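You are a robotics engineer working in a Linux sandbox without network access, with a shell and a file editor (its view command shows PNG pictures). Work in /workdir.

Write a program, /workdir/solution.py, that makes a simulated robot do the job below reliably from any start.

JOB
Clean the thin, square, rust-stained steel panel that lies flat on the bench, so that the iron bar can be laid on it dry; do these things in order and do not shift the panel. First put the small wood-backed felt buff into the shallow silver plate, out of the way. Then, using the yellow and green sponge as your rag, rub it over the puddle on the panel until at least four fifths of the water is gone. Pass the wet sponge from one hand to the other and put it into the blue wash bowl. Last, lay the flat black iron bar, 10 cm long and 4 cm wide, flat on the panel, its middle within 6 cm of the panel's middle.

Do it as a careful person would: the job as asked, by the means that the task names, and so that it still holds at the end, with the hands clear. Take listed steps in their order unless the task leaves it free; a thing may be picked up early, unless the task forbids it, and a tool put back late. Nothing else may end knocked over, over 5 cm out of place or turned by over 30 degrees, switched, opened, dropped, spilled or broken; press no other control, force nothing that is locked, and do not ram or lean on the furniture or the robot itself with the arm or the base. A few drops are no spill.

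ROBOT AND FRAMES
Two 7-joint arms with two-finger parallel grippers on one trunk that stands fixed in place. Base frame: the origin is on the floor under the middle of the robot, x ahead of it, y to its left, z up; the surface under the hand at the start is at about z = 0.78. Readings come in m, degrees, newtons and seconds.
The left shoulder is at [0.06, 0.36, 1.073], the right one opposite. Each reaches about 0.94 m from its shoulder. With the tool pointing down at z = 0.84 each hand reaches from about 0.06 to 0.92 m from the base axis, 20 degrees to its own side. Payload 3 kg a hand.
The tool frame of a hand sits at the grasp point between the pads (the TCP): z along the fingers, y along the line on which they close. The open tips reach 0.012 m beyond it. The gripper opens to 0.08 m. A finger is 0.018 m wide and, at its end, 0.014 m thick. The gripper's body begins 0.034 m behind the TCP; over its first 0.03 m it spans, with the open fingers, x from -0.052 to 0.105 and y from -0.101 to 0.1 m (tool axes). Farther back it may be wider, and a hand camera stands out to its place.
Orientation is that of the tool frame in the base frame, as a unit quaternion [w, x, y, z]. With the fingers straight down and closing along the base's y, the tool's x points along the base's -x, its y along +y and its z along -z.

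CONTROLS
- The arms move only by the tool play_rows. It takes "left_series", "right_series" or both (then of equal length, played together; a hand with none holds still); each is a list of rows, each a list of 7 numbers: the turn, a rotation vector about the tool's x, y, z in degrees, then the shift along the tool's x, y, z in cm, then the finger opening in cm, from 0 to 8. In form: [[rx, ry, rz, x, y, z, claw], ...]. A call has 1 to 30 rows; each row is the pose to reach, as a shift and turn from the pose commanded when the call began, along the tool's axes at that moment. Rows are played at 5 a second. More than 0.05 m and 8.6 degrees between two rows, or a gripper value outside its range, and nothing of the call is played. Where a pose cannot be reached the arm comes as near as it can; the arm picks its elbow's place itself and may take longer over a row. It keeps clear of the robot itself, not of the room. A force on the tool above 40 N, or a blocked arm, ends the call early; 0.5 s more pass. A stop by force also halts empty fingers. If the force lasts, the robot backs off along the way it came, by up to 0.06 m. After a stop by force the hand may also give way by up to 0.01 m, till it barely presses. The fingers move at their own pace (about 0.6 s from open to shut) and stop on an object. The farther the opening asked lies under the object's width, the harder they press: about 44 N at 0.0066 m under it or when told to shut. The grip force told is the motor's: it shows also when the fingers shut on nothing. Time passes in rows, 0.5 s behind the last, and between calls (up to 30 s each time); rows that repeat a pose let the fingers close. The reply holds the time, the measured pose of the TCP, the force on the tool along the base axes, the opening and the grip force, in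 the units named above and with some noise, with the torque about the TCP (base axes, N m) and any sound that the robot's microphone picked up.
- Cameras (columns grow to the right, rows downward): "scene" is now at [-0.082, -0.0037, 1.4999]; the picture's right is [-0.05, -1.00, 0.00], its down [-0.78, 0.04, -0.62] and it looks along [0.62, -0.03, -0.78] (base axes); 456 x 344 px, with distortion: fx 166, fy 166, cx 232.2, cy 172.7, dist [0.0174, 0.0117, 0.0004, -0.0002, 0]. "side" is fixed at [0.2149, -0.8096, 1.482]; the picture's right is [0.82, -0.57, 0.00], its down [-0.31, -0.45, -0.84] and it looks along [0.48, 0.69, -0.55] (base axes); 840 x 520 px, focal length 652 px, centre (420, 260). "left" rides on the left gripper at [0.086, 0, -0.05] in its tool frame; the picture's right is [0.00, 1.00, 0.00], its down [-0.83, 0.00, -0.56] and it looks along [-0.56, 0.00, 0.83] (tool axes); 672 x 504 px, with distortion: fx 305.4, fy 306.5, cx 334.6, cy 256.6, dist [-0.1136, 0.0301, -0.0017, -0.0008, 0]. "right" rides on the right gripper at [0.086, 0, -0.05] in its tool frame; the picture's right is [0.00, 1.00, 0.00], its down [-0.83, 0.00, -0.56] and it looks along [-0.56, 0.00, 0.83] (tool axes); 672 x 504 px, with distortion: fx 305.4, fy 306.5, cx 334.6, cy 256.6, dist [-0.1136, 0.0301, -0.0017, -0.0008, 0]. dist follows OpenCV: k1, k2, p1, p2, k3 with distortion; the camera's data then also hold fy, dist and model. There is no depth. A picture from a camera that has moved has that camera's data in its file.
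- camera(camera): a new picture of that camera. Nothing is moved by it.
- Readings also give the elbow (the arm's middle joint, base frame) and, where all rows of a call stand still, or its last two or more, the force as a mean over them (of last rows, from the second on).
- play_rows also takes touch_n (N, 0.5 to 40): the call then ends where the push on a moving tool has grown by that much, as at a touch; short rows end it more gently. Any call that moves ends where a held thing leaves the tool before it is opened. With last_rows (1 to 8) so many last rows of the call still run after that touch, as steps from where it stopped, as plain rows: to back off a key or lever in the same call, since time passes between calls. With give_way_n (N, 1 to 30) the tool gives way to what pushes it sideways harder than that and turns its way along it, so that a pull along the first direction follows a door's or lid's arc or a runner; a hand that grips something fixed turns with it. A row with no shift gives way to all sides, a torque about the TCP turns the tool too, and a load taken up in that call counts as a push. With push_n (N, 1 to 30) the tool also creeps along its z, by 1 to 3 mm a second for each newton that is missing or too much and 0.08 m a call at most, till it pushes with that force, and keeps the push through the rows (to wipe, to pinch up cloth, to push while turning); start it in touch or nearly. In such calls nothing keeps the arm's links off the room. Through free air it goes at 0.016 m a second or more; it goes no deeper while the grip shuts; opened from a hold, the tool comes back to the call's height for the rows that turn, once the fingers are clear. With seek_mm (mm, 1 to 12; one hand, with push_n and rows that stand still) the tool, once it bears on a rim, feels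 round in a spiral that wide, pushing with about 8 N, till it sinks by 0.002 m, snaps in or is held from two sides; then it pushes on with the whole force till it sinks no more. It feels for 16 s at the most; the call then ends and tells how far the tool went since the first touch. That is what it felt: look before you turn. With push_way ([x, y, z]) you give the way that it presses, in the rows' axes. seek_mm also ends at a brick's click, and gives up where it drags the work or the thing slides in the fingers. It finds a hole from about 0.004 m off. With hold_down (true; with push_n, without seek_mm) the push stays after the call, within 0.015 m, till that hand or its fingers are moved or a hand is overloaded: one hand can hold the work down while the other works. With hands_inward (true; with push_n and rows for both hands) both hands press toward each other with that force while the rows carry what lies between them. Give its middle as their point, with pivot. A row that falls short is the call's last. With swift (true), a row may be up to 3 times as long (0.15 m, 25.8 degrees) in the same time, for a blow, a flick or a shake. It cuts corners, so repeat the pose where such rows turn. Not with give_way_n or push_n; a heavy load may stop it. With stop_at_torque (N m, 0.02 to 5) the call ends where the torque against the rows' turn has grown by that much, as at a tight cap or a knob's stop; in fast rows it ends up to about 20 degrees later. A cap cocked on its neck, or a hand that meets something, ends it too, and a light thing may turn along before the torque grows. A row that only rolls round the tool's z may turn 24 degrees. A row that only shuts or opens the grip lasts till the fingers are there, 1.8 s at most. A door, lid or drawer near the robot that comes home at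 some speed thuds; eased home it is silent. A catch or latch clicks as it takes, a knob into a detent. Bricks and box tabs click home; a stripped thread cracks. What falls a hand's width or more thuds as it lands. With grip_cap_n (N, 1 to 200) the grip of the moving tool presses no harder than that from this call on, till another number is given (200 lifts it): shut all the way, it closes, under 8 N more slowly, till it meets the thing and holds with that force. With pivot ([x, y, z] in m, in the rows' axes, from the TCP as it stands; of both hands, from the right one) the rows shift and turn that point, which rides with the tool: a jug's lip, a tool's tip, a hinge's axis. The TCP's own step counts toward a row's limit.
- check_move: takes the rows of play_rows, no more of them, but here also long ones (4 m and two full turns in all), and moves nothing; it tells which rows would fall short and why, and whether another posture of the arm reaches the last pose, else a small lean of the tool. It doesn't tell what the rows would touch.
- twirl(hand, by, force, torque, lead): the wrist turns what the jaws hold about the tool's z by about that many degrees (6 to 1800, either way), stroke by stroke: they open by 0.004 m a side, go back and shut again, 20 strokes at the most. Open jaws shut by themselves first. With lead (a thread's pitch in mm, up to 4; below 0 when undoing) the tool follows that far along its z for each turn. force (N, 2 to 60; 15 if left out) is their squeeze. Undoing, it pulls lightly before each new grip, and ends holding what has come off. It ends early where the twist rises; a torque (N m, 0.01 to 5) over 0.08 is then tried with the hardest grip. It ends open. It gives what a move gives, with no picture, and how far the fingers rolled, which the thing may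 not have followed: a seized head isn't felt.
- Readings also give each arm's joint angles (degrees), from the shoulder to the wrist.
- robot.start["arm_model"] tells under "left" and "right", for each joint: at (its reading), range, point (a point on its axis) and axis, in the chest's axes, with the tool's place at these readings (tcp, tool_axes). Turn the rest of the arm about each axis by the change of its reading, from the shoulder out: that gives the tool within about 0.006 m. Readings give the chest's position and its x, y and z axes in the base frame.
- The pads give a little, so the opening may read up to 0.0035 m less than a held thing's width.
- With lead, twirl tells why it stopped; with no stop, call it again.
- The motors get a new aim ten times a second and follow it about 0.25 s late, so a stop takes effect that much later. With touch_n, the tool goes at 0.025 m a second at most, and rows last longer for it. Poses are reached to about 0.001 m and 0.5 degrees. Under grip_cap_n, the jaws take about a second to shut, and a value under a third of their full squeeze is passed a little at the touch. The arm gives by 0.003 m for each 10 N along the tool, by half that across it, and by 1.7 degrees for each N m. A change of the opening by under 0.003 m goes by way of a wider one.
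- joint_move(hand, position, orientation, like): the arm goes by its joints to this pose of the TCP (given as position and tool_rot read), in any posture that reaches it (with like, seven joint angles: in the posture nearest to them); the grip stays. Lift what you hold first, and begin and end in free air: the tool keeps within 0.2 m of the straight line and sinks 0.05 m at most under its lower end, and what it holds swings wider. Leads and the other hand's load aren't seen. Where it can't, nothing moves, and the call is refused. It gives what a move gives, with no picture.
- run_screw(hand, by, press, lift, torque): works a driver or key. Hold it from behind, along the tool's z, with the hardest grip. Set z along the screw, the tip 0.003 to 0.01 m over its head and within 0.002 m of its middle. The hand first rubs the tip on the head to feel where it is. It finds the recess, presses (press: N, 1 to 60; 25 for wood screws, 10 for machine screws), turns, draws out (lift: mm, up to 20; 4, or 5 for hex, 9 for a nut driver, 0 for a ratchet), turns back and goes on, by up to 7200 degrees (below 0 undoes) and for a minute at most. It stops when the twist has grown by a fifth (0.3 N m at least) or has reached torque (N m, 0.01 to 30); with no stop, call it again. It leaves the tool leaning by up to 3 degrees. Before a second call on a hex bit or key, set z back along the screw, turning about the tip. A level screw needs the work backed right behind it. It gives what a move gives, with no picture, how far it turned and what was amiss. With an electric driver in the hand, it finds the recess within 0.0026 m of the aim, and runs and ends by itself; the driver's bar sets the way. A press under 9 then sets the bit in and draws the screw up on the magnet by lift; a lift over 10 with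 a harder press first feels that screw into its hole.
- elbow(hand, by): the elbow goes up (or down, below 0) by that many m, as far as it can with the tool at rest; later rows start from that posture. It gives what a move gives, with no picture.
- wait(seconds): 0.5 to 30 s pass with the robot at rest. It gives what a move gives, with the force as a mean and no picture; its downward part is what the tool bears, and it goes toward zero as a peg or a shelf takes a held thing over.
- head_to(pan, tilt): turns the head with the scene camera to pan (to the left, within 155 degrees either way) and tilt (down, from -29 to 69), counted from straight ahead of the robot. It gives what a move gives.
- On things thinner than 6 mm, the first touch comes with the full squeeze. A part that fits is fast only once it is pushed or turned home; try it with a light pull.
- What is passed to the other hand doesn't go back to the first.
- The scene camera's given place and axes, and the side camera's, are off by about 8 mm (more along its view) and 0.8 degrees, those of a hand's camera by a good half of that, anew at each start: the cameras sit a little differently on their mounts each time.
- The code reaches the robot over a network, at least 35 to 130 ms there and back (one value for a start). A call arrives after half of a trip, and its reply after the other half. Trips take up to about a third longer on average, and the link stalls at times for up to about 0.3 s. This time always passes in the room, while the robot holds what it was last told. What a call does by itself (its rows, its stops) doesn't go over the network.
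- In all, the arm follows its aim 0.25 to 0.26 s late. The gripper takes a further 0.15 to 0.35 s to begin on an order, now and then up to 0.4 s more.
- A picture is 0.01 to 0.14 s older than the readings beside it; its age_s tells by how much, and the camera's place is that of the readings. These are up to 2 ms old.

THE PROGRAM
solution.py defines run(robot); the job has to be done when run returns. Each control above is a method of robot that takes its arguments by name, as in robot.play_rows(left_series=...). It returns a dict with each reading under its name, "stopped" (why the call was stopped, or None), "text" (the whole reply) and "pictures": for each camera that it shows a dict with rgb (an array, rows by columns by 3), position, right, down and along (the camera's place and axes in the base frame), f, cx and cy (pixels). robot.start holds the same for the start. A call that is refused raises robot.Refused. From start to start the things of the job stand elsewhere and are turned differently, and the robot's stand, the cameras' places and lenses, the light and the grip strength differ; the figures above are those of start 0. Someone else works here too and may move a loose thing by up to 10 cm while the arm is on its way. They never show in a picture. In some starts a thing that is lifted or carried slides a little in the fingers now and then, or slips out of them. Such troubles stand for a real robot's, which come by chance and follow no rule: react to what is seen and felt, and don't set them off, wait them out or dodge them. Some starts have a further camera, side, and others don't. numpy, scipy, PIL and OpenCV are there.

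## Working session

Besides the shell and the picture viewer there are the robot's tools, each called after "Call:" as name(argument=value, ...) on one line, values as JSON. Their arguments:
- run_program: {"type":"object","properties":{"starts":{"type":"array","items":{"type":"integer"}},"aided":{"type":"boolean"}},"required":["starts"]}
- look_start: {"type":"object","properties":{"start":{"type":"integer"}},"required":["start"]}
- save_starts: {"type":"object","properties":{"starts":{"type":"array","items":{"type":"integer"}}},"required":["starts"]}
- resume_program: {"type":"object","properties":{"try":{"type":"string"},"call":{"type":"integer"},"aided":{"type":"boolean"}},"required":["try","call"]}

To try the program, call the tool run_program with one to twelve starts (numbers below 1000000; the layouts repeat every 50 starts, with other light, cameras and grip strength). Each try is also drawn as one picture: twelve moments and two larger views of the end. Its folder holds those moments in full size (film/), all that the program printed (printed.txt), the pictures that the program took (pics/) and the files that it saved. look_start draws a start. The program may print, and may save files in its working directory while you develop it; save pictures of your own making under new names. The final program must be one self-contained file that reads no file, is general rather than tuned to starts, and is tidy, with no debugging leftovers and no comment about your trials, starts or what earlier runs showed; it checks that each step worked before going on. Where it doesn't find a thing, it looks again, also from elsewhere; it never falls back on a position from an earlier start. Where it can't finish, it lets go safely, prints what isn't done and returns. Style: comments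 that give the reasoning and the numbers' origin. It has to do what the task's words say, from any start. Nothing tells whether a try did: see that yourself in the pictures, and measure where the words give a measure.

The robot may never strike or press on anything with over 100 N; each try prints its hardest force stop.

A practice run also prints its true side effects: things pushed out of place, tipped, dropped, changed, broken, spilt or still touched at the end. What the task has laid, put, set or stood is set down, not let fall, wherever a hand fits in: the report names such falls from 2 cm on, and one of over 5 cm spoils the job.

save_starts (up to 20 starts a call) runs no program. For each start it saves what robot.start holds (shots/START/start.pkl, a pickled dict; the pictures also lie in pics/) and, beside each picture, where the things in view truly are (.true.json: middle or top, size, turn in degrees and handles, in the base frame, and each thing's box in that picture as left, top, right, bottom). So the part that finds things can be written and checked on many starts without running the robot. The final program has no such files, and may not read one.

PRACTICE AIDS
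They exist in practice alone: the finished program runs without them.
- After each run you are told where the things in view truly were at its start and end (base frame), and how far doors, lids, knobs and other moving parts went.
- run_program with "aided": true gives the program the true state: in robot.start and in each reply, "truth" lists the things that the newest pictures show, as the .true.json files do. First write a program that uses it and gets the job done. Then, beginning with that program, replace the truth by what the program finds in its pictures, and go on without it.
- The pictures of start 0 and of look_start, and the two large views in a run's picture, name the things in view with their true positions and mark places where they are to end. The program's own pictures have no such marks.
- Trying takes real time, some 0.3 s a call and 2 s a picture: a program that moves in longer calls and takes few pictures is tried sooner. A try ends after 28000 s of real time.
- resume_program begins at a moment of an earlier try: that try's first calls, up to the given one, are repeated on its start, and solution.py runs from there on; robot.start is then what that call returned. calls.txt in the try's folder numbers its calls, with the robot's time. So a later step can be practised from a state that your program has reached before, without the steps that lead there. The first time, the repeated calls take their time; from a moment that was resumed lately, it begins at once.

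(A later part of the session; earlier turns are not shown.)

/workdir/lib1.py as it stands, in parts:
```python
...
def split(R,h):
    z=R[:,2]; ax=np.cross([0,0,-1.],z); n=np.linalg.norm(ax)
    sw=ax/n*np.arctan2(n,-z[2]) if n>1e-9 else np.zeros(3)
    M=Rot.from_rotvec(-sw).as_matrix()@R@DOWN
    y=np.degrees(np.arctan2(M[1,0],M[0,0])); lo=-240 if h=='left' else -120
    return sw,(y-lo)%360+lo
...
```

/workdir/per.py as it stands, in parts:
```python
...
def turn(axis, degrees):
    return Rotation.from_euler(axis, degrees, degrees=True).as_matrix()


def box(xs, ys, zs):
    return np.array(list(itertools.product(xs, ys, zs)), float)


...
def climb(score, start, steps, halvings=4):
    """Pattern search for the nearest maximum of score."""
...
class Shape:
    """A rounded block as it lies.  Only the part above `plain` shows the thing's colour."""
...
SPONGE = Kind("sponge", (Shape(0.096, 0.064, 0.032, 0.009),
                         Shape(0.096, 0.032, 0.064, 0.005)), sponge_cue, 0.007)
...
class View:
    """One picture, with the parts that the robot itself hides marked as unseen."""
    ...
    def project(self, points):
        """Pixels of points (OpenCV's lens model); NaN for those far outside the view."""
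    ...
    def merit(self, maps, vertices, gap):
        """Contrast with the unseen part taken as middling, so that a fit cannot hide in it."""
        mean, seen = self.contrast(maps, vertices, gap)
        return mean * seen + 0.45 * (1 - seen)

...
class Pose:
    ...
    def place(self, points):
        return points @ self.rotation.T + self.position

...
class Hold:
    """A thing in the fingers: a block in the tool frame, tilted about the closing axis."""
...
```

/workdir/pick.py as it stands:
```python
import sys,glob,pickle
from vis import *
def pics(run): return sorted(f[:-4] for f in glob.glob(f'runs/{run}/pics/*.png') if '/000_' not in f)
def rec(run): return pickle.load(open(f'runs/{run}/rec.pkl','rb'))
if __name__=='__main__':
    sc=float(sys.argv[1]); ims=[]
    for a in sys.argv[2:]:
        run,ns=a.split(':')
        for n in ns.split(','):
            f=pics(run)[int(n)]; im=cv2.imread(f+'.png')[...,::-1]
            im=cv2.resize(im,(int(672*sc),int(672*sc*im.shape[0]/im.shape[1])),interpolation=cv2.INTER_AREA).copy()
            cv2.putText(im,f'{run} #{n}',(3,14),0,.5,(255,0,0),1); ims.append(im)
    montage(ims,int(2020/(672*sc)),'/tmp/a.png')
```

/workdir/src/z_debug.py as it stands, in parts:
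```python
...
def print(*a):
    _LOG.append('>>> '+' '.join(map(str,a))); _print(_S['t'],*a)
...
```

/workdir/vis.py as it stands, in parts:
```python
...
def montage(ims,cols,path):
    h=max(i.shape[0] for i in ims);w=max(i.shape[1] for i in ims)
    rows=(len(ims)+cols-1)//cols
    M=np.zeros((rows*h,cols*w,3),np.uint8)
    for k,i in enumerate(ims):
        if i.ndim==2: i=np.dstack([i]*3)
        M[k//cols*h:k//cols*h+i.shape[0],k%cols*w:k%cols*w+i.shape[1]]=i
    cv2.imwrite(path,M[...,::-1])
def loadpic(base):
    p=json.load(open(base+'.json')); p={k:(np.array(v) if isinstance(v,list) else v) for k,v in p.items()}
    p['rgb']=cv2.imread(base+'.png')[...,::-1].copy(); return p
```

View /tmp/a.png

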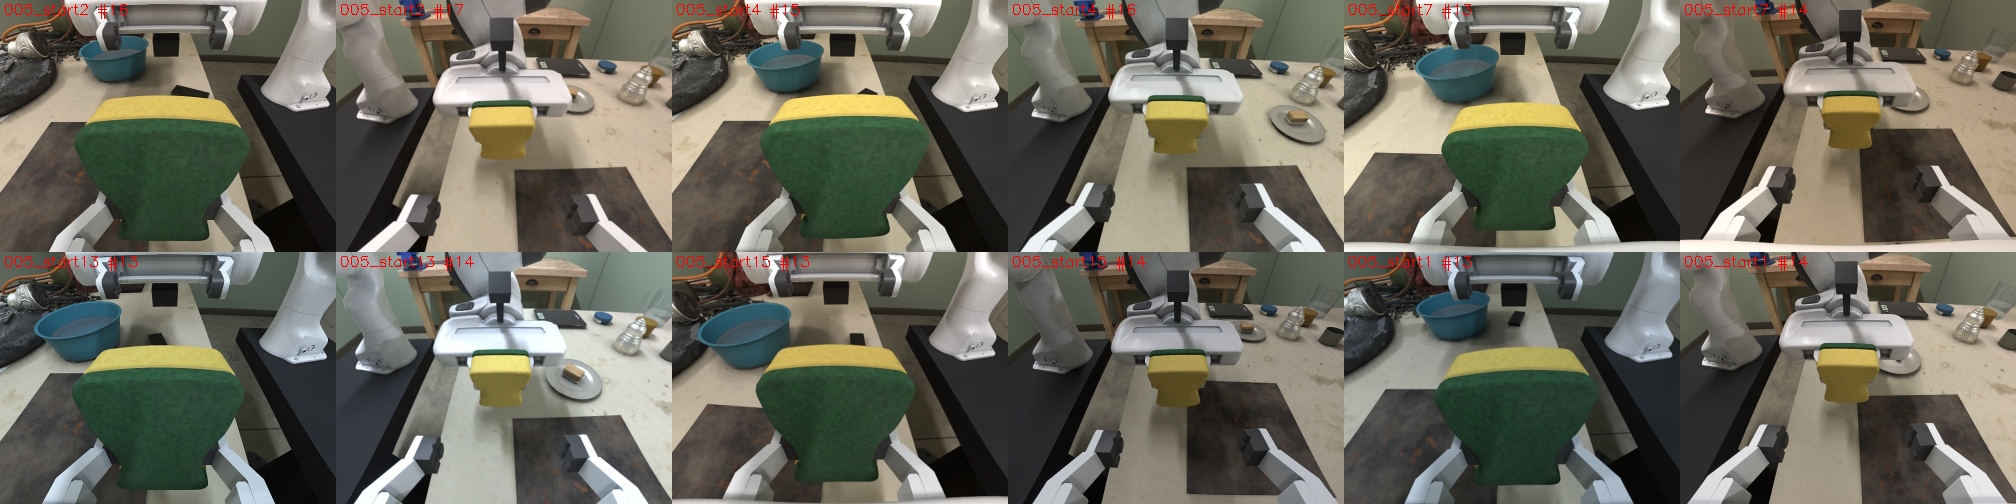

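```bash
cd /workdir && cat > inh.py <<'EOF'
from ev2 import *
np.set_printoptions(precision=1,suppress=True,linewidth=200)
CA=np.array([[0,1,0],[-.829,0,-.559],[-.559,0,.829]])
data=[]
for run in [r.split('/')[-2] for r in sorted(glob.glob('runs/00[45]*/rec.pkl'))]:
    R=rec(run); P=pics(run)
    n=[i for i,r in enumerate(R) if not r['asked']][0]
    views=[View(loadpic(P[i]),R[i]['hidden']) for i in(n,n+1)]
    rot=views[0].axes.T@CA; pose=Pose(views[0].eye-rot@np.array([.086,0,-.05]),rot)
    true=rot.T@(np.array(R[n+1]['truth']['sponge']['centre'])-pose.position)
    data.append((run,views,[v.maps(SPONGE.cue) for v in views],pose,true))
print(R[n+1]['truth']['sponge'])
def fit(views,maps,pose,hold,use,gap,lateral,prior):
    vertices = Shape(*hold.size, radius=0.008).vertices()
    def moved(p): return replace(hold, middle=hold.middle + (p[0], 0, p[1]), tilt=hold.tilt + p[2])
    def score(p):
        pts=vertices @ turn("y", moved(p).tilt).T + moved(p).middle
        m=np.mean([max(views[i].merit(maps[i],pose.place(pts+(0,y,0)),gap) for y in lateral) for i in use])
        return m-prior*np.sum(np.square(p/(0.02,0.012,25)))
    guesses = box(np.linspace(-0.024, 0.024, 7), (-0.008, 0, 0.008, 0.016), (-30, -15, 0, 15, 30))
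    return moved(climb(score, max(guesses, key=score), (0.004, 0.004, 7)))
L=(-.006,-.003,0,.003,.006)
for use,gap,lat,prior in [((0,1),.007,(0,),.02),((1,),.007,(0,),.02),((1,),.007,L,.02),((1,),.007,L,.05),((0,1),.007,L,.02),((0,1),.012,L,.02),((0,1),.016,(0,),.02),((1,),.014,(0,),.02)]:
  for off in((0,0,0),(.015,0,0),(-.012,0,-.008)):
    E=[]
    for run,views,maps,pose,true in data:
        h=fit(views,maps,pose,Hold(SPONGE,np.array([.096,.064,.032]),np.array([.008,0,.006])+off,0),use,gap,lat,prior)
        # error of the taker's point
        pt=h.middle+turn('y',h.tilt)@(.03,0,.007)
        E.append([*((pt-true-(.03,0,.007))[[0,2]]*1000),h.tilt])
    E=np.array(E); print(use,gap,len(lat),prior,off,'mean',E.mean(0),'sd',E.std(0),'max',abs(E).max(0))
EOF
python3 inh.py
```

```text
{'name': 'sponge', 'centre': [0.461, 0.043, 0.94], 'corners': [[0.493, 0.022, 0.979], [0.491, 0.065, 0.9], [0.431, 0.065, 0.901], [0.431, 0.022, 0.969]], 'top_z': 0.99}
(0, 1) 0.007 1 0.02 (0, 0, 0) mean [-3.6  0.7 -2.2] sd [6.  4.5 3.6] max [15.5  8.2 11.5]
(0, 1) 0.007 1 0.02 (0.015, 0, 0) mean [-1.4 -0.7 -0.5] sd [4.7 5.5 3. ] max [12.9 14.8  7.9]
(0, 1) 0.007 1 0.02 (-0.012, 0, -0.008) mean [-7.6 -2.2 -0.8] sd [9.7 5.7 6.8] max [33.5 18.8 17.6]
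(1,) 0.007 1 0.02 (0, 0, 0) mean [-6.9 -3.8 -0.1] sd [4.9 6.5 1.8] max [12.4 12.3  3.5]
(1,) 0.007 1 0.02 (0.015, 0, 0) mean [-4.8 -2.1 -0.9] sd [4.6 5.2 1.6] max [11.5 11.9  3.5]
(1,) 0.007 1 0.02 (-0.012, 0, -0.008) mean [-14.9 -11.5   3.7] sd [10.5  6.7  5.8] max [33.  25.4 15. ]
(1,) 0.007 5 0.02 (0, 0, 0) mean [-8.1 -5.4  1. ] sd [3.8 5.7 1.2] max [14.2 12.3  3.5]
(1,) 0.007 5 0.02 (0.015, 0, 0) mean [-5.4 -2.5 -0.8] sd [4.2 4.5 1.3] max [11.5 10.9  3.5]
(1,) 0.007 5 0.02 (-0.012, 0, -0.008) mean [-16.4 -13.5   5.3] sd [10.6  6.8  6.1] max [32.4 27.4 15. ]
(1,) 0.007 5 0.05 (0, 0, 0) mean [-6.3 -3.7  0. ] sd [4.9 5.1 1.6] max [13.2 10.9  3.5]
(1,) 0.007 5 0.05 (0.015, 0, 0) mean [-4.6 -2.1 -0.8] sd [4.8 3.9 1.9] max [11.5  9.9  3.5]
(1,) 0.007 5 0.05 (-0.012, 0, -0.008) mean [-12.3  -9.4   2.4] sd [8.1 4.  3.7] max [32.4 17.8 13.2]
(0, 1) 0.007 5 0.02 (0, 0, 0) mean [-2.6 -0.5 -0.9] sd [6.3 4.2 1.8] max [14.   7.5  3.5]
(0, 1) 0.007 5 0.02 (0.015, 0, 0) mean [-1.1  0.9 -1.7] sd [4.  6.  1.6] max [11.5 14.8  3.6]
(0, 1) 0.007 5 0.02 (-0.012, 0, -0.008) mean [-7.  -4.1  0.7] sd [9.4 6.4 4.5] max [33.  18.3 15. ]
(0, 1) 0.012 5 0.02 (0, 0, 0) mean [ 0.2  0.9 -0.5] sd [3.4 4.7 1.3] max [8.3 7.9 3.5]
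(0, 1) 0.012 5 0.02 (0.015, 0, 0) mean [ 1.4  0.9 -0.3] sd [2.1 3.5 2.9] max [4.3 7.9 7. ]
(0, 1) 0.012 5 0.02 (-0.012, 0, -0.008) mean [ 0.2  0.8 -0.6] sd [4.  4.2 1.5] max [10.9  8.4  5.2]
(0, 1) 0.016 1 0.02 (0, 0, 0) mean [ 1.1  2.8 -0.5] sd [2.4 3.6 4.4] max [ 4.3 12.1 15. ]
(0, 1) 0.016 1 0.02 (0.015, 0, 0) mean [1.5 2.  0.1] sd [2.8 2.5 2.7] max [5.1 6.8 7. ]
(0, 1) 0.016 1 0.02 (-0.012, 0, -0.008) mean [-0.2 -1.1  1.6] sd [3.2 5.8 1.6] max [ 7.5 17.2  5.2]
(1,) 0.014 1 0.02 (0, 0, 0) mean [-8.2 -6.1  1.9] sd [5.4 3.6 2.6] max [16.3 11.9  7. ]
(1,) 0.014 1 0.02 (0.015, 0, 0) mean [-4.  -3.2  0.6] sd [4.3 4.  2. ] max [10.1 11.9  7. ]
(1,) 0.014 1 0.02 (-0.012, 0, -0.008) mean [-16.8 -14.6   6.4] sd [9.1 4.4 4.8] max [34.5 25.7 15. ]
```

Call:
run_program(starts=[1,2,3,5,7,9], aided=true)

```text
start 1: the program ran to its end; ended at 313 s after 154 calls; force stops 0; side effects: none; picture: runs/006_start1/film.png
truly, at the start (base frame, m): felt buff middle [0.7, -0.07, 0.798], turned -90.0 degrees; silver offering plate middle [0.612, 0.275, 0.788], turned -97.0 degrees; sponge middle [0.452, 0.301, 0.796]; wash bowl middle [0.645, -0.412, 0.825], turned 15.0 degrees; flat iron bar middle [0.444, -0.458, 0.787], turned -15.0 degrees; steel heat plate middle [0.62, 0.0, 0.781], turned -90.0 degrees
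truly, at the end (base frame, m): felt buff middle [0.612, 0.281, 0.802], turned -45.0 degrees; silver offering plate middle [0.612, 0.275, 0.788], turned -97.0 degrees; sponge middle [0.643, -0.413, 0.811]; wash bowl middle [0.645, -0.412, 0.825], turned 15.0 degrees; flat iron bar middle [0.61, -0.003, 0.788], turned 105.0 degrees; steel heat plate middle [0.62, 0.0, 0.781], turned -90.0 degrees
truly, parts that move: middle left upper drawer slides from 0 (shut) to 340 (open) mm: 0 at the start, 0 to 0 on the way, 0 at the end; middle left lower drawer slides from 0 (shut) to 340 (open) mm: 0 at the start, 0 to 0 on the way, 0 at the end; far left upper drawer slides from 0 (shut) to 340 (open) mm: 0 at the start, 0 to 0 on the way, 0 at the end; far left lower drawer slides from 0 (shut) to 340 (open) mm: 0 at the start, 0 to 0 on the way, 0 at the end; scale tare button slides from 0 (shut) to 2 (open) mm: -0 at the start, -0 to -0 on the way, -0 at the end; middle right upper drawer slides from 0 (shut) to 340 (open) mm: 0 at the start, 0 to 0 on the way, 0 at the end; middle right lower drawer slides from 0 (shut) to 340 (open) mm: 0 at the start, 0 to 0 on the way, 0 at the end
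33.4 trouble: the buff is not in the left hand
75.4 done: put the buff into the plate
107.2 trouble: the sponge is not in the left hand
144.6 water on the panel: 22.0 of 22.0 cm2
175.5 water on the panel: 0.0 of 22.0 cm2
175.5 done: wipe up the puddle
205.3 done: pass the sponge to the other hand
221.9 done: put the sponge into the bowl
254.8 trouble: the bar is not in the right hand
313.1 done: lay the bar on the panel
313.1 done: see that buff and sponge are still in place

start 2: the program ran to its end; ended at 332 s after 160 calls; force stops 0; side effects: felt buff was dropped, not set down; felt buff was let fall 7 cm into its place; picture: runs/006_start2/film.png
truly, at the start (base frame, m): felt buff middle [0.7, -0.12, 0.798], turned -90.0 degrees; silver offering plate middle [0.692, 0.347, 0.788], turned 88.0 degrees; sponge middle [0.514, 0.341, 0.796]; wash bowl middle [0.638, -0.45, 0.825], turned 10.0 degrees; flat iron bar middle [0.398, -0.284, 0.787], turned -115.0 degrees; steel heat plate middle [0.62, -0.05, 0.781], turned -90.0 degrees
truly, at the end (base frame, m): felt buff middle [0.685, 0.343, 0.802], turned -165.0 degrees; silver offering plate middle [0.692, 0.347, 0.788], turned 88.0 degrees; sponge middle [0.635, -0.453, 0.812]; wash bowl middle [0.638, -0.45, 0.825], turned 10.0 degrees; flat iron bar middle [0.618, -0.049, 0.788], turned -75.0 degrees; steel heat plate middle [0.62, -0.05, 0.781], turned -90.0 degrees
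truly, parts that move: middle left upper drawer slides from 0 (shut) to 340 (open) mm: 0 at the start, 0 to 0 on the way, 0 at the end; middle left lower drawer slides from 0 (shut) to 340 (open) mm: 0 at the start, 0 to 0 on the way, 0 at the end; scale tare button slides from 0 (shut) to 2 (open) mm: -0 at the start, -0 to -0 on the way, -0 at the end; far left upper drawer slides from 0 (shut) to 340 (open) mm: 0 at the start, 0 to 0 on the way, 0 at the end; far left lower drawer slides from 0 (shut) to 340 (open) mm: 0 at the start, 0 to 0 on the way, 0 at the end
37.8 trouble: the buff is not in the left hand
81.0 done: put the buff into the plate
118.3 water on the panel: 24.5 of 24.5 cm2
126.0 trouble: the sponge is not in the left hand
170.7 water on the panel: 1.6 of 24.5 cm2
199.1 water on the panel: 0.0 of 24.5 cm2
199.1 done: wipe up the puddle
230.5 done: pass the sponge to the other hand
247.1 done: put the sponge into the bowl
282.1 trouble: the bar is not in the right hand
331.7 done: lay the bar on the panel
331.7 done: see that buff and sponge are still in place

start 3: the program ran to its end; ended at 497 s after 277 calls; force stops 0; side effects: sponge was dropped, not set down; sponge was let fall 12 cm into its place; picture: runs/006_start3/film.png
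truly, at the start (base frame, m): felt buff middle [0.7, -0.12, 0.798], turned -90.0 degrees; silver offering plate middle [0.739, 0.245, 0.788], turned 62.0 degrees; sponge middle [0.496, 0.364, 0.796]; wash bowl middle [0.65, -0.496, 0.825], turned -22.0 degrees; flat iron bar middle [0.361, -0.094, 0.787], turned -31.0 degrees; steel heat plate middle [0.62, -0.05, 0.781], turned -90.0 degrees; finished hollow crown middle [0.93, 0.36, 0.841], turned -90.0 degrees; scale tare button middle [0.644, 0.535, 0.799], slid to -0.0 (shut 0.0, open 0.002)
truly, at the end (base frame, m): felt buff middle [0.737, 0.247, 0.802], turned 0.0 degrees; silver offering plate middle [0.739, 0.245, 0.788], turned 62.0 degrees; sponge middle [0.458, 0.047, 0.828]; wash bowl middle [0.65, -0.496, 0.825], turned -22.0 degrees; flat iron bar middle [0.361, -0.094, 0.787], turned -31.0 degrees; steel heat plate middle [0.62, -0.05, 0.781], turned -90.0 degrees
truly, parts that move: scale tare button slides from 0 (shut) to 2 (open) mm: -0 at the start, -0 to -0 on the way, -0 at the end; middle left upper drawer slides from 0 (shut) to 340 (open) mm: 0 at the start, 0 to 0 on the way, 0 at the end; middle left lower drawer slides from 0 (shut) to 340 (open) mm: 0 at the start, 0 to 0 on the way, 0 at the end; far left upper drawer slides from 0 (shut) to 340 (open) mm: 0 at the start, 0 to 0 on the way, 0 at the end; far left lower drawer slides from 0 (shut) to 340 (open) mm: 0 at the start, 0 to 0 on the way, 0 at the end
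42.2 done: put the buff into the plate
77.3 water on the panel: 25.8 of 25.8 cm2
107.2 water on the panel: 0.0 of 25.8 cm2
107.2 done: wipe up the puddle
119.2 trouble: the sponge is not in the left hand
195.9 trouble: the sponge is not where it was
268.1 trouble: the sponge is not where it was
338.6 trouble: the sponge is not where it was
422.2 trouble: the sponge is seen at another place each time
490.9 trouble: the sponge is not where it was
496.5 NOT DONE: pass the sponge to the other hand
496.5 NOT DONE: put the sponge into the bowl
496.5 NOT DONE: lay the bar on the panel
496.5 NOT DONE: see that buff and sponge are still in place

start 5: the program ran to its end; ended at 280 s after 127 calls; force stops 0; side effects: felt buff was dropped, not set down; felt buff was let fall 8 cm into its place; picture: runs/006_start5/film.png
truly, at the start (base frame, m): felt buff middle [0.65, -0.07, 0.798], turned -90.0 degrees; silver offering plate middle [0.53, 0.428, 0.788], turned 121.0 degrees; sponge middle [0.383, 0.227, 0.796]; wash bowl middle [0.551, -0.451, 0.825], turned 24.0 degrees; flat iron bar middle [0.344, -0.334, 0.787], turned 20.0 degrees; steel heat plate middle [0.57, 0.0, 0.781], turned -90.0 degrees; finished hollow crown middle [0.88, 0.41, 0.841], turned -90.0 degrees
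truly, at the end (base frame, m): felt buff middle [0.596, 0.259, 0.797], turned 93.0 degrees; silver offering plate middle [0.53, 0.428, 0.788], turned 121.0 degrees; sponge middle [0.383, 0.227, 0.796]; wash bowl middle [0.551, -0.451, 0.825], turned 24.0 degrees; flat iron bar middle [0.344, -0.334, 0.787], turned 20.0 degrees; steel heat plate middle [0.57, 0.0, 0.781], turned -90.0 degrees
truly, parts that move: middle left upper drawer slides from 0 (shut) to 340 (open) mm: 0 at the start, 0 to 0 on the way, 0 at the end; middle left lower drawer slides from 0 (shut) to 340 (open) mm: 0 at the start, 0 to 0 on the way, 0 at the end; scale tare button slides from 0 (shut) to 2 (open) mm: -0 at the start, -0 to -0 on the way, -0 at the end; far left upper drawer slides from 0 (shut) to 340 (open) mm: 0 at the start, 0 to 0 on the way, 0 at the end; far left lower drawer slides from 0 (shut) to 340 (open) mm: 0 at the start, 0 to 0 on the way, 0 at the end
36.2 trouble: the buff is not in the left hand
90.3 trouble: nowhere to be seen: buff
138.8 trouble: nowhere to be seen: buff
188.7 trouble: nowhere to be seen: buff
235.7 trouble: nowhere to be seen: buff
279.6 trouble: nowhere to be seen: buff
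279.6 NOT DONE: put the buff into the plate
279.6 NOT DONE: wipe up the puddle
279.6 NOT DONE: pass the sponge to the other hand
279.6 NOT DONE: put the sponge into the bowl
279.6 NOT DONE: lay the bar on the panel
279.6 NOT DONE: see that buff and sponge are still in place

start 7: the program ran to its end; ended at 242 s after 119 calls; force stops 0; side effects: none; picture: runs/006_start7/film.png
truly, at the start (base frame, m): felt buff middle [0.7, -0.02, 0.798], turned -90.0 degrees; silver offering plate middle [0.651, 0.323, 0.788], turned -85.0 degrees; sponge middle [0.426, 0.387, 0.796]; wash bowl middle [0.611, -0.332, 0.825], turned -171.0 degrees; flat iron bar middle [0.545, -0.136, 0.787], turned -14.0 degrees; steel heat plate middle [0.62, 0.05, 0.781], turned -90.0 degrees
truly, at the end (base frame, m): felt buff middle [0.647, 0.326, 0.802], turned -30.0 degrees; silver offering plate middle [0.651, 0.323, 0.788], turned -85.0 degrees; sponge middle [0.611, -0.326, 0.816]; wash bowl middle [0.611, -0.332, 0.825], turned -171.0 degrees; flat iron bar middle [0.607, 0.064, 0.788], turned -15.0 degrees; steel heat plate middle [0.62, 0.05, 0.781], turned -90.0 degrees
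truly, parts that move: middle left upper drawer slides from 0 (shut) to 340 (open) mm: 0 at the start, 0 to 0 on the way, 0 at the end; middle left lower drawer slides from 0 (shut) to 340 (open) mm: 0 at the start, 0 to 0 on the way, 0 at the end; far left upper drawer slides from 0 (shut) to 340 (open) mm: 0 at the start, 0 to 0 on the way, 0 at the end; scale tare button slides from 0 (shut) to 2 (open) mm: -0 at the start, -0 to -0 on the way, -0 at the end; far left lower drawer slides from 0 (shut) to 340 (open) mm: 0 at the start, 0 to 0 on the way, 0 at the end
40.9 done: put the buff into the plate
78.5 water on the panel: 25.2 of 25.2 cm2
109.5 water on the panel: 0.0 of 25.2 cm2
109.5 done: wipe up the puddle
140.8 done: pass the sponge to the other hand
145.9 trouble: the sponge is not in the right hand
195.6 done: put the sponge into the bowl
242.0 done: lay the bar on the panel
242.0 done: see that buff and sponge are still in place

start 9: the program ran to its end; ended at 263 s after 131 calls; force stops 0; side effects: sponge was dropped, not set down; sponge was let fall 16 cm into its place; picture: runs/006_start9/film.png
truly, at the start (base frame, m): felt buff middle [0.75, -0.12, 0.798], turned -90.0 degrees; silver offering plate middle [0.823, 0.198, 0.788], turned 16.0 degrees; sponge middle [0.551, 0.388, 0.796]; wash bowl middle [0.707, -0.465, 0.825], turned -28.0 degrees; flat iron bar middle [0.56, -0.243, 0.787], turned 44.0 degrees; steel heat plate middle [0.67, -0.05, 0.781], turned -90.0 degrees
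truly, at the end (base frame, m): felt buff middle [0.821, 0.197, 0.802], turned -91.0 degrees; silver offering plate middle [0.823, 0.198, 0.788], turned 16.0 degrees; sponge middle [0.671, -0.469, 0.812]; wash bowl middle [0.707, -0.465, 0.825], turned -28.0 degrees; flat iron bar middle [0.67, -0.05, 0.788], turned 105.0 degrees; steel heat plate middle [0.67, -0.05, 0.781], turned -90.0 degrees
truly, parts that move: middle left upper drawer slides from 0 (shut) to 340 (open) mm: 0 at the start, 0 to 0 on the way, 0 at the end; middle left lower drawer slides from 0 (shut) to 340 (open) mm: 0 at the start, 0 to 0 on the way, 0 at the end; scale tare button slides from 0 (shut) to 2 (open) mm: -0 at the start, -0 to -0 on the way, -0 at the end; far left upper drawer slides from 0 (shut) to 340 (open) mm: 0 at the start, 0 to 0 on the way, 0 at the end; far left lower drawer slides from 0 (shut) to 340 (open) mm: 0 at the start, 0 to 0 on the way, 0 at the end
42.7 done: put the buff into the plate
81.1 water on the panel: 25.8 of 25.8 cm2
111.7 water on the panel: 0.0 of 25.8 cm2
111.7 done: wipe up the puddle
119.1 trouble: the sponge is not in the left hand
176.3 done: pass the sponge to the other hand
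186.4 trouble: the sponge is not in the right hand
220.4 done: put the sponge into the bowl
263.2 done: lay the bar on the panel
263.2 done: see that buff and sponge are still in place
```

```bash
cd /workdir && grep -n -A14 "FAULT" runs/006_start5/log.txt | cut -c1-150 | head -30; grep -A22 "FAULT" runs/006_start3/log.txt | grep -E "sponge|FAULT"| cut -c1-150 ; grep -A45 "FAULT \['buff" runs/006_start2/log.txt | grep -vE "see#.*(panel|bar|bowl|sponge)" | cut -c1-170; python3 pick.py 0.75 006_start5:4,5,6,8,10 006_start3:13,14,15
```

```text
27:!!! FAULT ['buff', 'carry', 0, 0.72]
28-36.2 left n2 [] [0.5476, 0.3395, 0.8847] F[0.4, -0.8, 0.6] w0.0002 g18.9 j[2, 8, 1, 140, 0, 32, -38]  
29->>> trouble: the buff is not in the left hand
30-37.8 left n2 [] [0.5476, 0.3395, 0.8847] F[0.4, 0.4, -0.1] w0.0799 g0.1 j[2, 8, 1, 140, 0, 32, -38]  
31-39.2 left n4 [] [0.5463, 0.3405, 0.9299] F[0.5, 0.2, 0.4] w0.0799 g0.0 j[2, 2, 1, 139, 0, 39, -38]  
32-42.5 left n13 [] [0.3815, 0.2986, 1.1993] F[-0.1, -0.7, 0.3] w0.0799 g0.0 j[1, -43, 7, 138, 4, 84, 6]  
33-43.7 left n3 [] [0.3805, 0.3008, 1.2003] F[-0.1, 0.2, -0.5] w0.0799 g0.0 j[1, -43, 6, 138, 5, 85, 6]  
34-   see#4 left panel [ 0.57  -0.002  0.781] yaw 0 sc 0.98 sh0 steel d 0.62 ERR [ 0. -2.]
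35-   see#4 left buff none
36-   see#4 left plate [0.523 0.429 0.788] yaw 0 sc 1.00 sh0 silver d 0.53 ERR [-7.  1.]
37-   see#4 left sponge [0.381 0.225 0.796] yaw 129 sc 0.98 sh0 sponge d 0.47 ERR [-2. -2.]
38-   see#4 left bar none
39-   see#5 right panel [ 0.571 -0.002  0.781] yaw 1 sc 0.98 sh0 steel d 0.62 ERR [ 1. -2.]
40-   see#5 right buff none
41-   see#5 right plate none
!!! FAULT ['sponge', 'meet', 0, 0.9]
>>> trouble: the sponge is not in the left hand
   see#12 left sponge none
   see#13 right sponge none
!!! FAULT ['buff', 'set_down', 0, 0.0]
37.8 left n2 [] [0.6849, 0.3472, 0.8903] F[-0.4, 0.3, -0.9] w0.0002 g21.0 j[-34, 27, 34, 122, -13, 20, -24]  
>>> trouble: the buff is not in the left hand
39.6 left n2 [] [0.6848, 0.3472, 0.8903] F[-0.1, -0.7, -0.6] w0.0798 g0.1 j[-34, 27, 34, 122, -13, 20, -24]  
41.1 left n4 [] [0.6844, 0.3471, 0.9308] F[0.1, -0.1, -0.1] w0.0798 g0.1 j[-38, 23, 38, 122, -9, 24, -26]  
44.9 left n16 [] [0.3799, 0.3011, 1.198] F[0.5, -0.6, 0.4] w0.0798 g0.1 j[-36, -52, 30, 137, 23, 91, -16]  
46.2 left n3 [] [0.3804, 0.2997, 1.2005] F[0.2, 0.2, 0.4] w0.0798 g0.1 j[-36, -52, 30, 136, 24, 91, -15]  
   see#5 left buff [0.683 0.349 0.797] yaw 60 sc 0.94 sh0 wood d 0.60 ERR [-0.  1.]
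   see#5 left plate [0.684 0.348 0.788] yaw 0 sc 0.99 sh0 silver d 0.61 ERR [-8.  1.]
   see#6 right buff [0.701 0.375 0.797] yaw 58 sc 0.96 sh0 wood d 0.91 ERR [18. 27.]
   see#6 right plate [0.701 0.358 0.788] yaw 0 sc 0.77 sh0 silver d 0.90 ERR [ 9. 11.]
   check every row is in reach
57.6 left n16 [] [0.6828, 0.3469, 0.9322] F[-0.2, -0.2, 0.2] w0.0798 g0.0 j[-127, -37, 122, 108, 38, 56, 37]  
   see#7 left buff [0.684 0.347 0.797] yaw 58 sc 1.00 sh0 wood d 0.21 ERR [ 1. -1.]
59.9 left n5 [] [0.6841, 0.3493, 0.8494] F[-0.1, 0.4, 0.2] w0.0798 g0.1 j[-134, -45, 130, 108, 44, 50, 32]  
   see#8 left buff [0.687 0.35  0.797] yaw 58 sc 1.00 sh0 wood d 0.14 ERR [4. 2.]
61.8 left n3 [] [0.6863, 0.3497, 0.8374] F[-0.2, -0.9, 0.3] w0.0798 g0.0 j[-134, -46, 131, 107, 46, 49, 31]  
64.0 left n8 [('touch_n', 3)] [0.6878, 0.35, 0.8117] F[-1.0, -0.3, -0.3] w0.0798 g0.0 j[-136, -49, 133, 106, 48, 48, 30]  
66.1 left n3 [] [0.6878, 0.35, 0.8117] F[0.0, -0.3, 0.3] w0.0334 g35.9 j[-136, -49, 133, 106, 48, 48, 30]  
67.7 left n5 [] [0.6878, 0.3492, 0.8561] F[1.0, 0.0, -0.8] w0.0334 g36.0 j[-134, -44, 130, 107, 44, 51, 32]  
   check every row is in reach
70.8 left n11 [] [0.6834, 0.3482, 0.8984] F[0.0, -0.6, -1.3] w0.0334 g35.8 j[-135, -36, 132, 109, 34, 50, -5]  
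   see#9 left plate [0.69  0.344 0.788] yaw 0 sc 0.87 sh0 silver d 0.19 ERR [-2. -3.]
72.8 left n5 [] [0.6911, 0.3425, 0.8474] F[0.8, -0.3, 0.0] w0.0334 g36.1 j[-137, -43, 135, 107, 40, 48, -9]  
76.1 left n16 [('touch_n', 3)] [0.6886, 0.3447, 0.8114] F[0.4, -0.5, -0.5] w0.0334 g36.3 j[-137, -48, 135, 106, 46, 46, -11] stopped in row 13 (left hand): the force on t
77.6 left n2 [] [0.6893, 0.3446, 0.8114] F[-0.6, -0.7, 1.1] w0.0596 g0.0 j[-137, -48, 135, 106, 46, 46, -11]  
79.6 left n7 [] [0.6888, 0.3452, 0.931] F[-1.3, -0.7, -0.6] w0.0596 g0.1 j[-130, -37, 125, 107, 36, 56, -6]  
81.0 left n2 [] [0.6888, 0.3452, 0.931] F[0.7, -1.1, -0.3] w0.0793 g0.0 j[-130, -37, 125, 107, 36, 56, -6]  
   see#10 left plate [0.69  0.344 0.788] yaw 0 sc 0.99 sh0 silver d 0.21 ERR [-2. -3.]
   see#10 left buff [0.687 0.342 0.797] yaw 15 sc 1.00 sh0 wood d 0.20 ERR [ 2. -1.]
>>> done: put the buff into the plate
86.0 left n17 [] [0.3788, 0.2995, 1.1979] F[-0.2, 0.0, 0.9] w0.0793 g0.1 j[-122, 53, 149, 137, -24, 91, 38]  
87.3 left n3 [] [0.3794, 0.2985, 1.1995] F[-0.5, 0.2, 0.3] w0.0793 g0.1 j[-122, 52, 149, 136, -24, 92, 37]  
   see#11 left buff [0.685 0.345 0.797] yaw 18 sc 0.94 sh0 wood d 0.60 ERR [0. 2.]
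   see#11 left plate [0.684 0.347 0.788] yaw 0 sc 1.00 sh0 silver d 0.61 ERR [-8.  0.]
```

View /tmp/a.png

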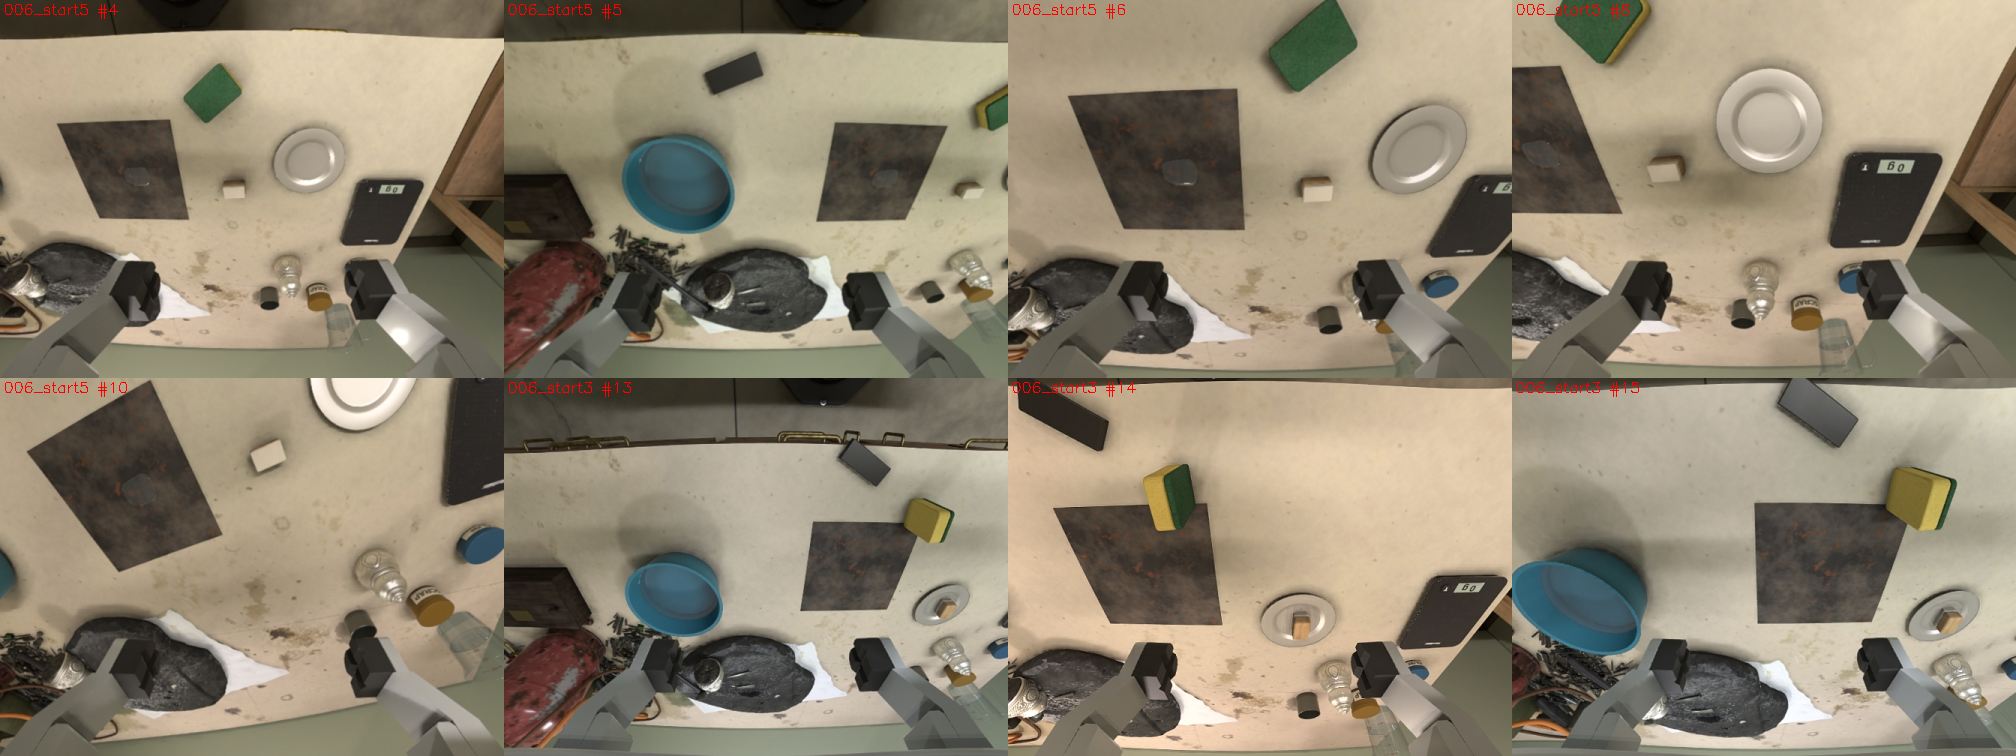

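```bash
cd /workdir && cat > felt.py <<'EOF'
from ev2 import *
ims=[]
run='006_start5'
for n in (4,5,6,8,10):
    r=rec(run)[n]; p=loadpic(pics(run)[n]); v=View(p,r['hidden']); t=r['truth']['felt buff']
    c=np.array(t['centre']); uv=v.project(c).astype(int); h=int(0.06*305/np.linalg.norm(c-v.eye))
    crop=lambda im: cv2.resize(im[uv[1]-h:uv[1]+h,uv[0]-h:uv[0]+h],(260,260),interpolation=cv2.INTER_CUBIC)
    u=v.project(c+(0,0,.017)).astype(int); print(n,[float(m[u[1]-2:u[1]+3,u[0]-2:u[0]+3].mean().round(3)) for m in(v.light,v.red,v.blue)])
    g=lambda m,a:np.clip(m/a*127+127,0,255).astype(np.uint8)
    ims+=[crop(p['rgb']),crop(g(v.light,.5)),crop(g(v.red,.1)),crop(g(v.blue,.1)),crop(g(v.red+v.blue,.1))]
print(t)
montage(ims,5,'/tmp/a.png')
EOF
python3 felt.py
```

```text
4 [0.06599999964237213, -0.009999999776482582, 0.020999999716877937]
5 [0.11599999666213989, -0.017000000923871994, 0.019999999552965164]
6 [0.17399999499320984, -0.014000000432133675, 0.028999999165534973]
8 [-0.06400000303983688, -0.00800000037997961, 0.003000000026077032]
10 [0.1809999942779541, -0.014000000432133675, 0.028999999165534973]
{'name': 'felt buff', 'centre': [0.596, 0.259, 0.797], 'size': [0.052, 0.034, 0.034], 'yaw': 93.0, 'tilt': 180, 'foot_top_z': [0.78, 0.814]}
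```

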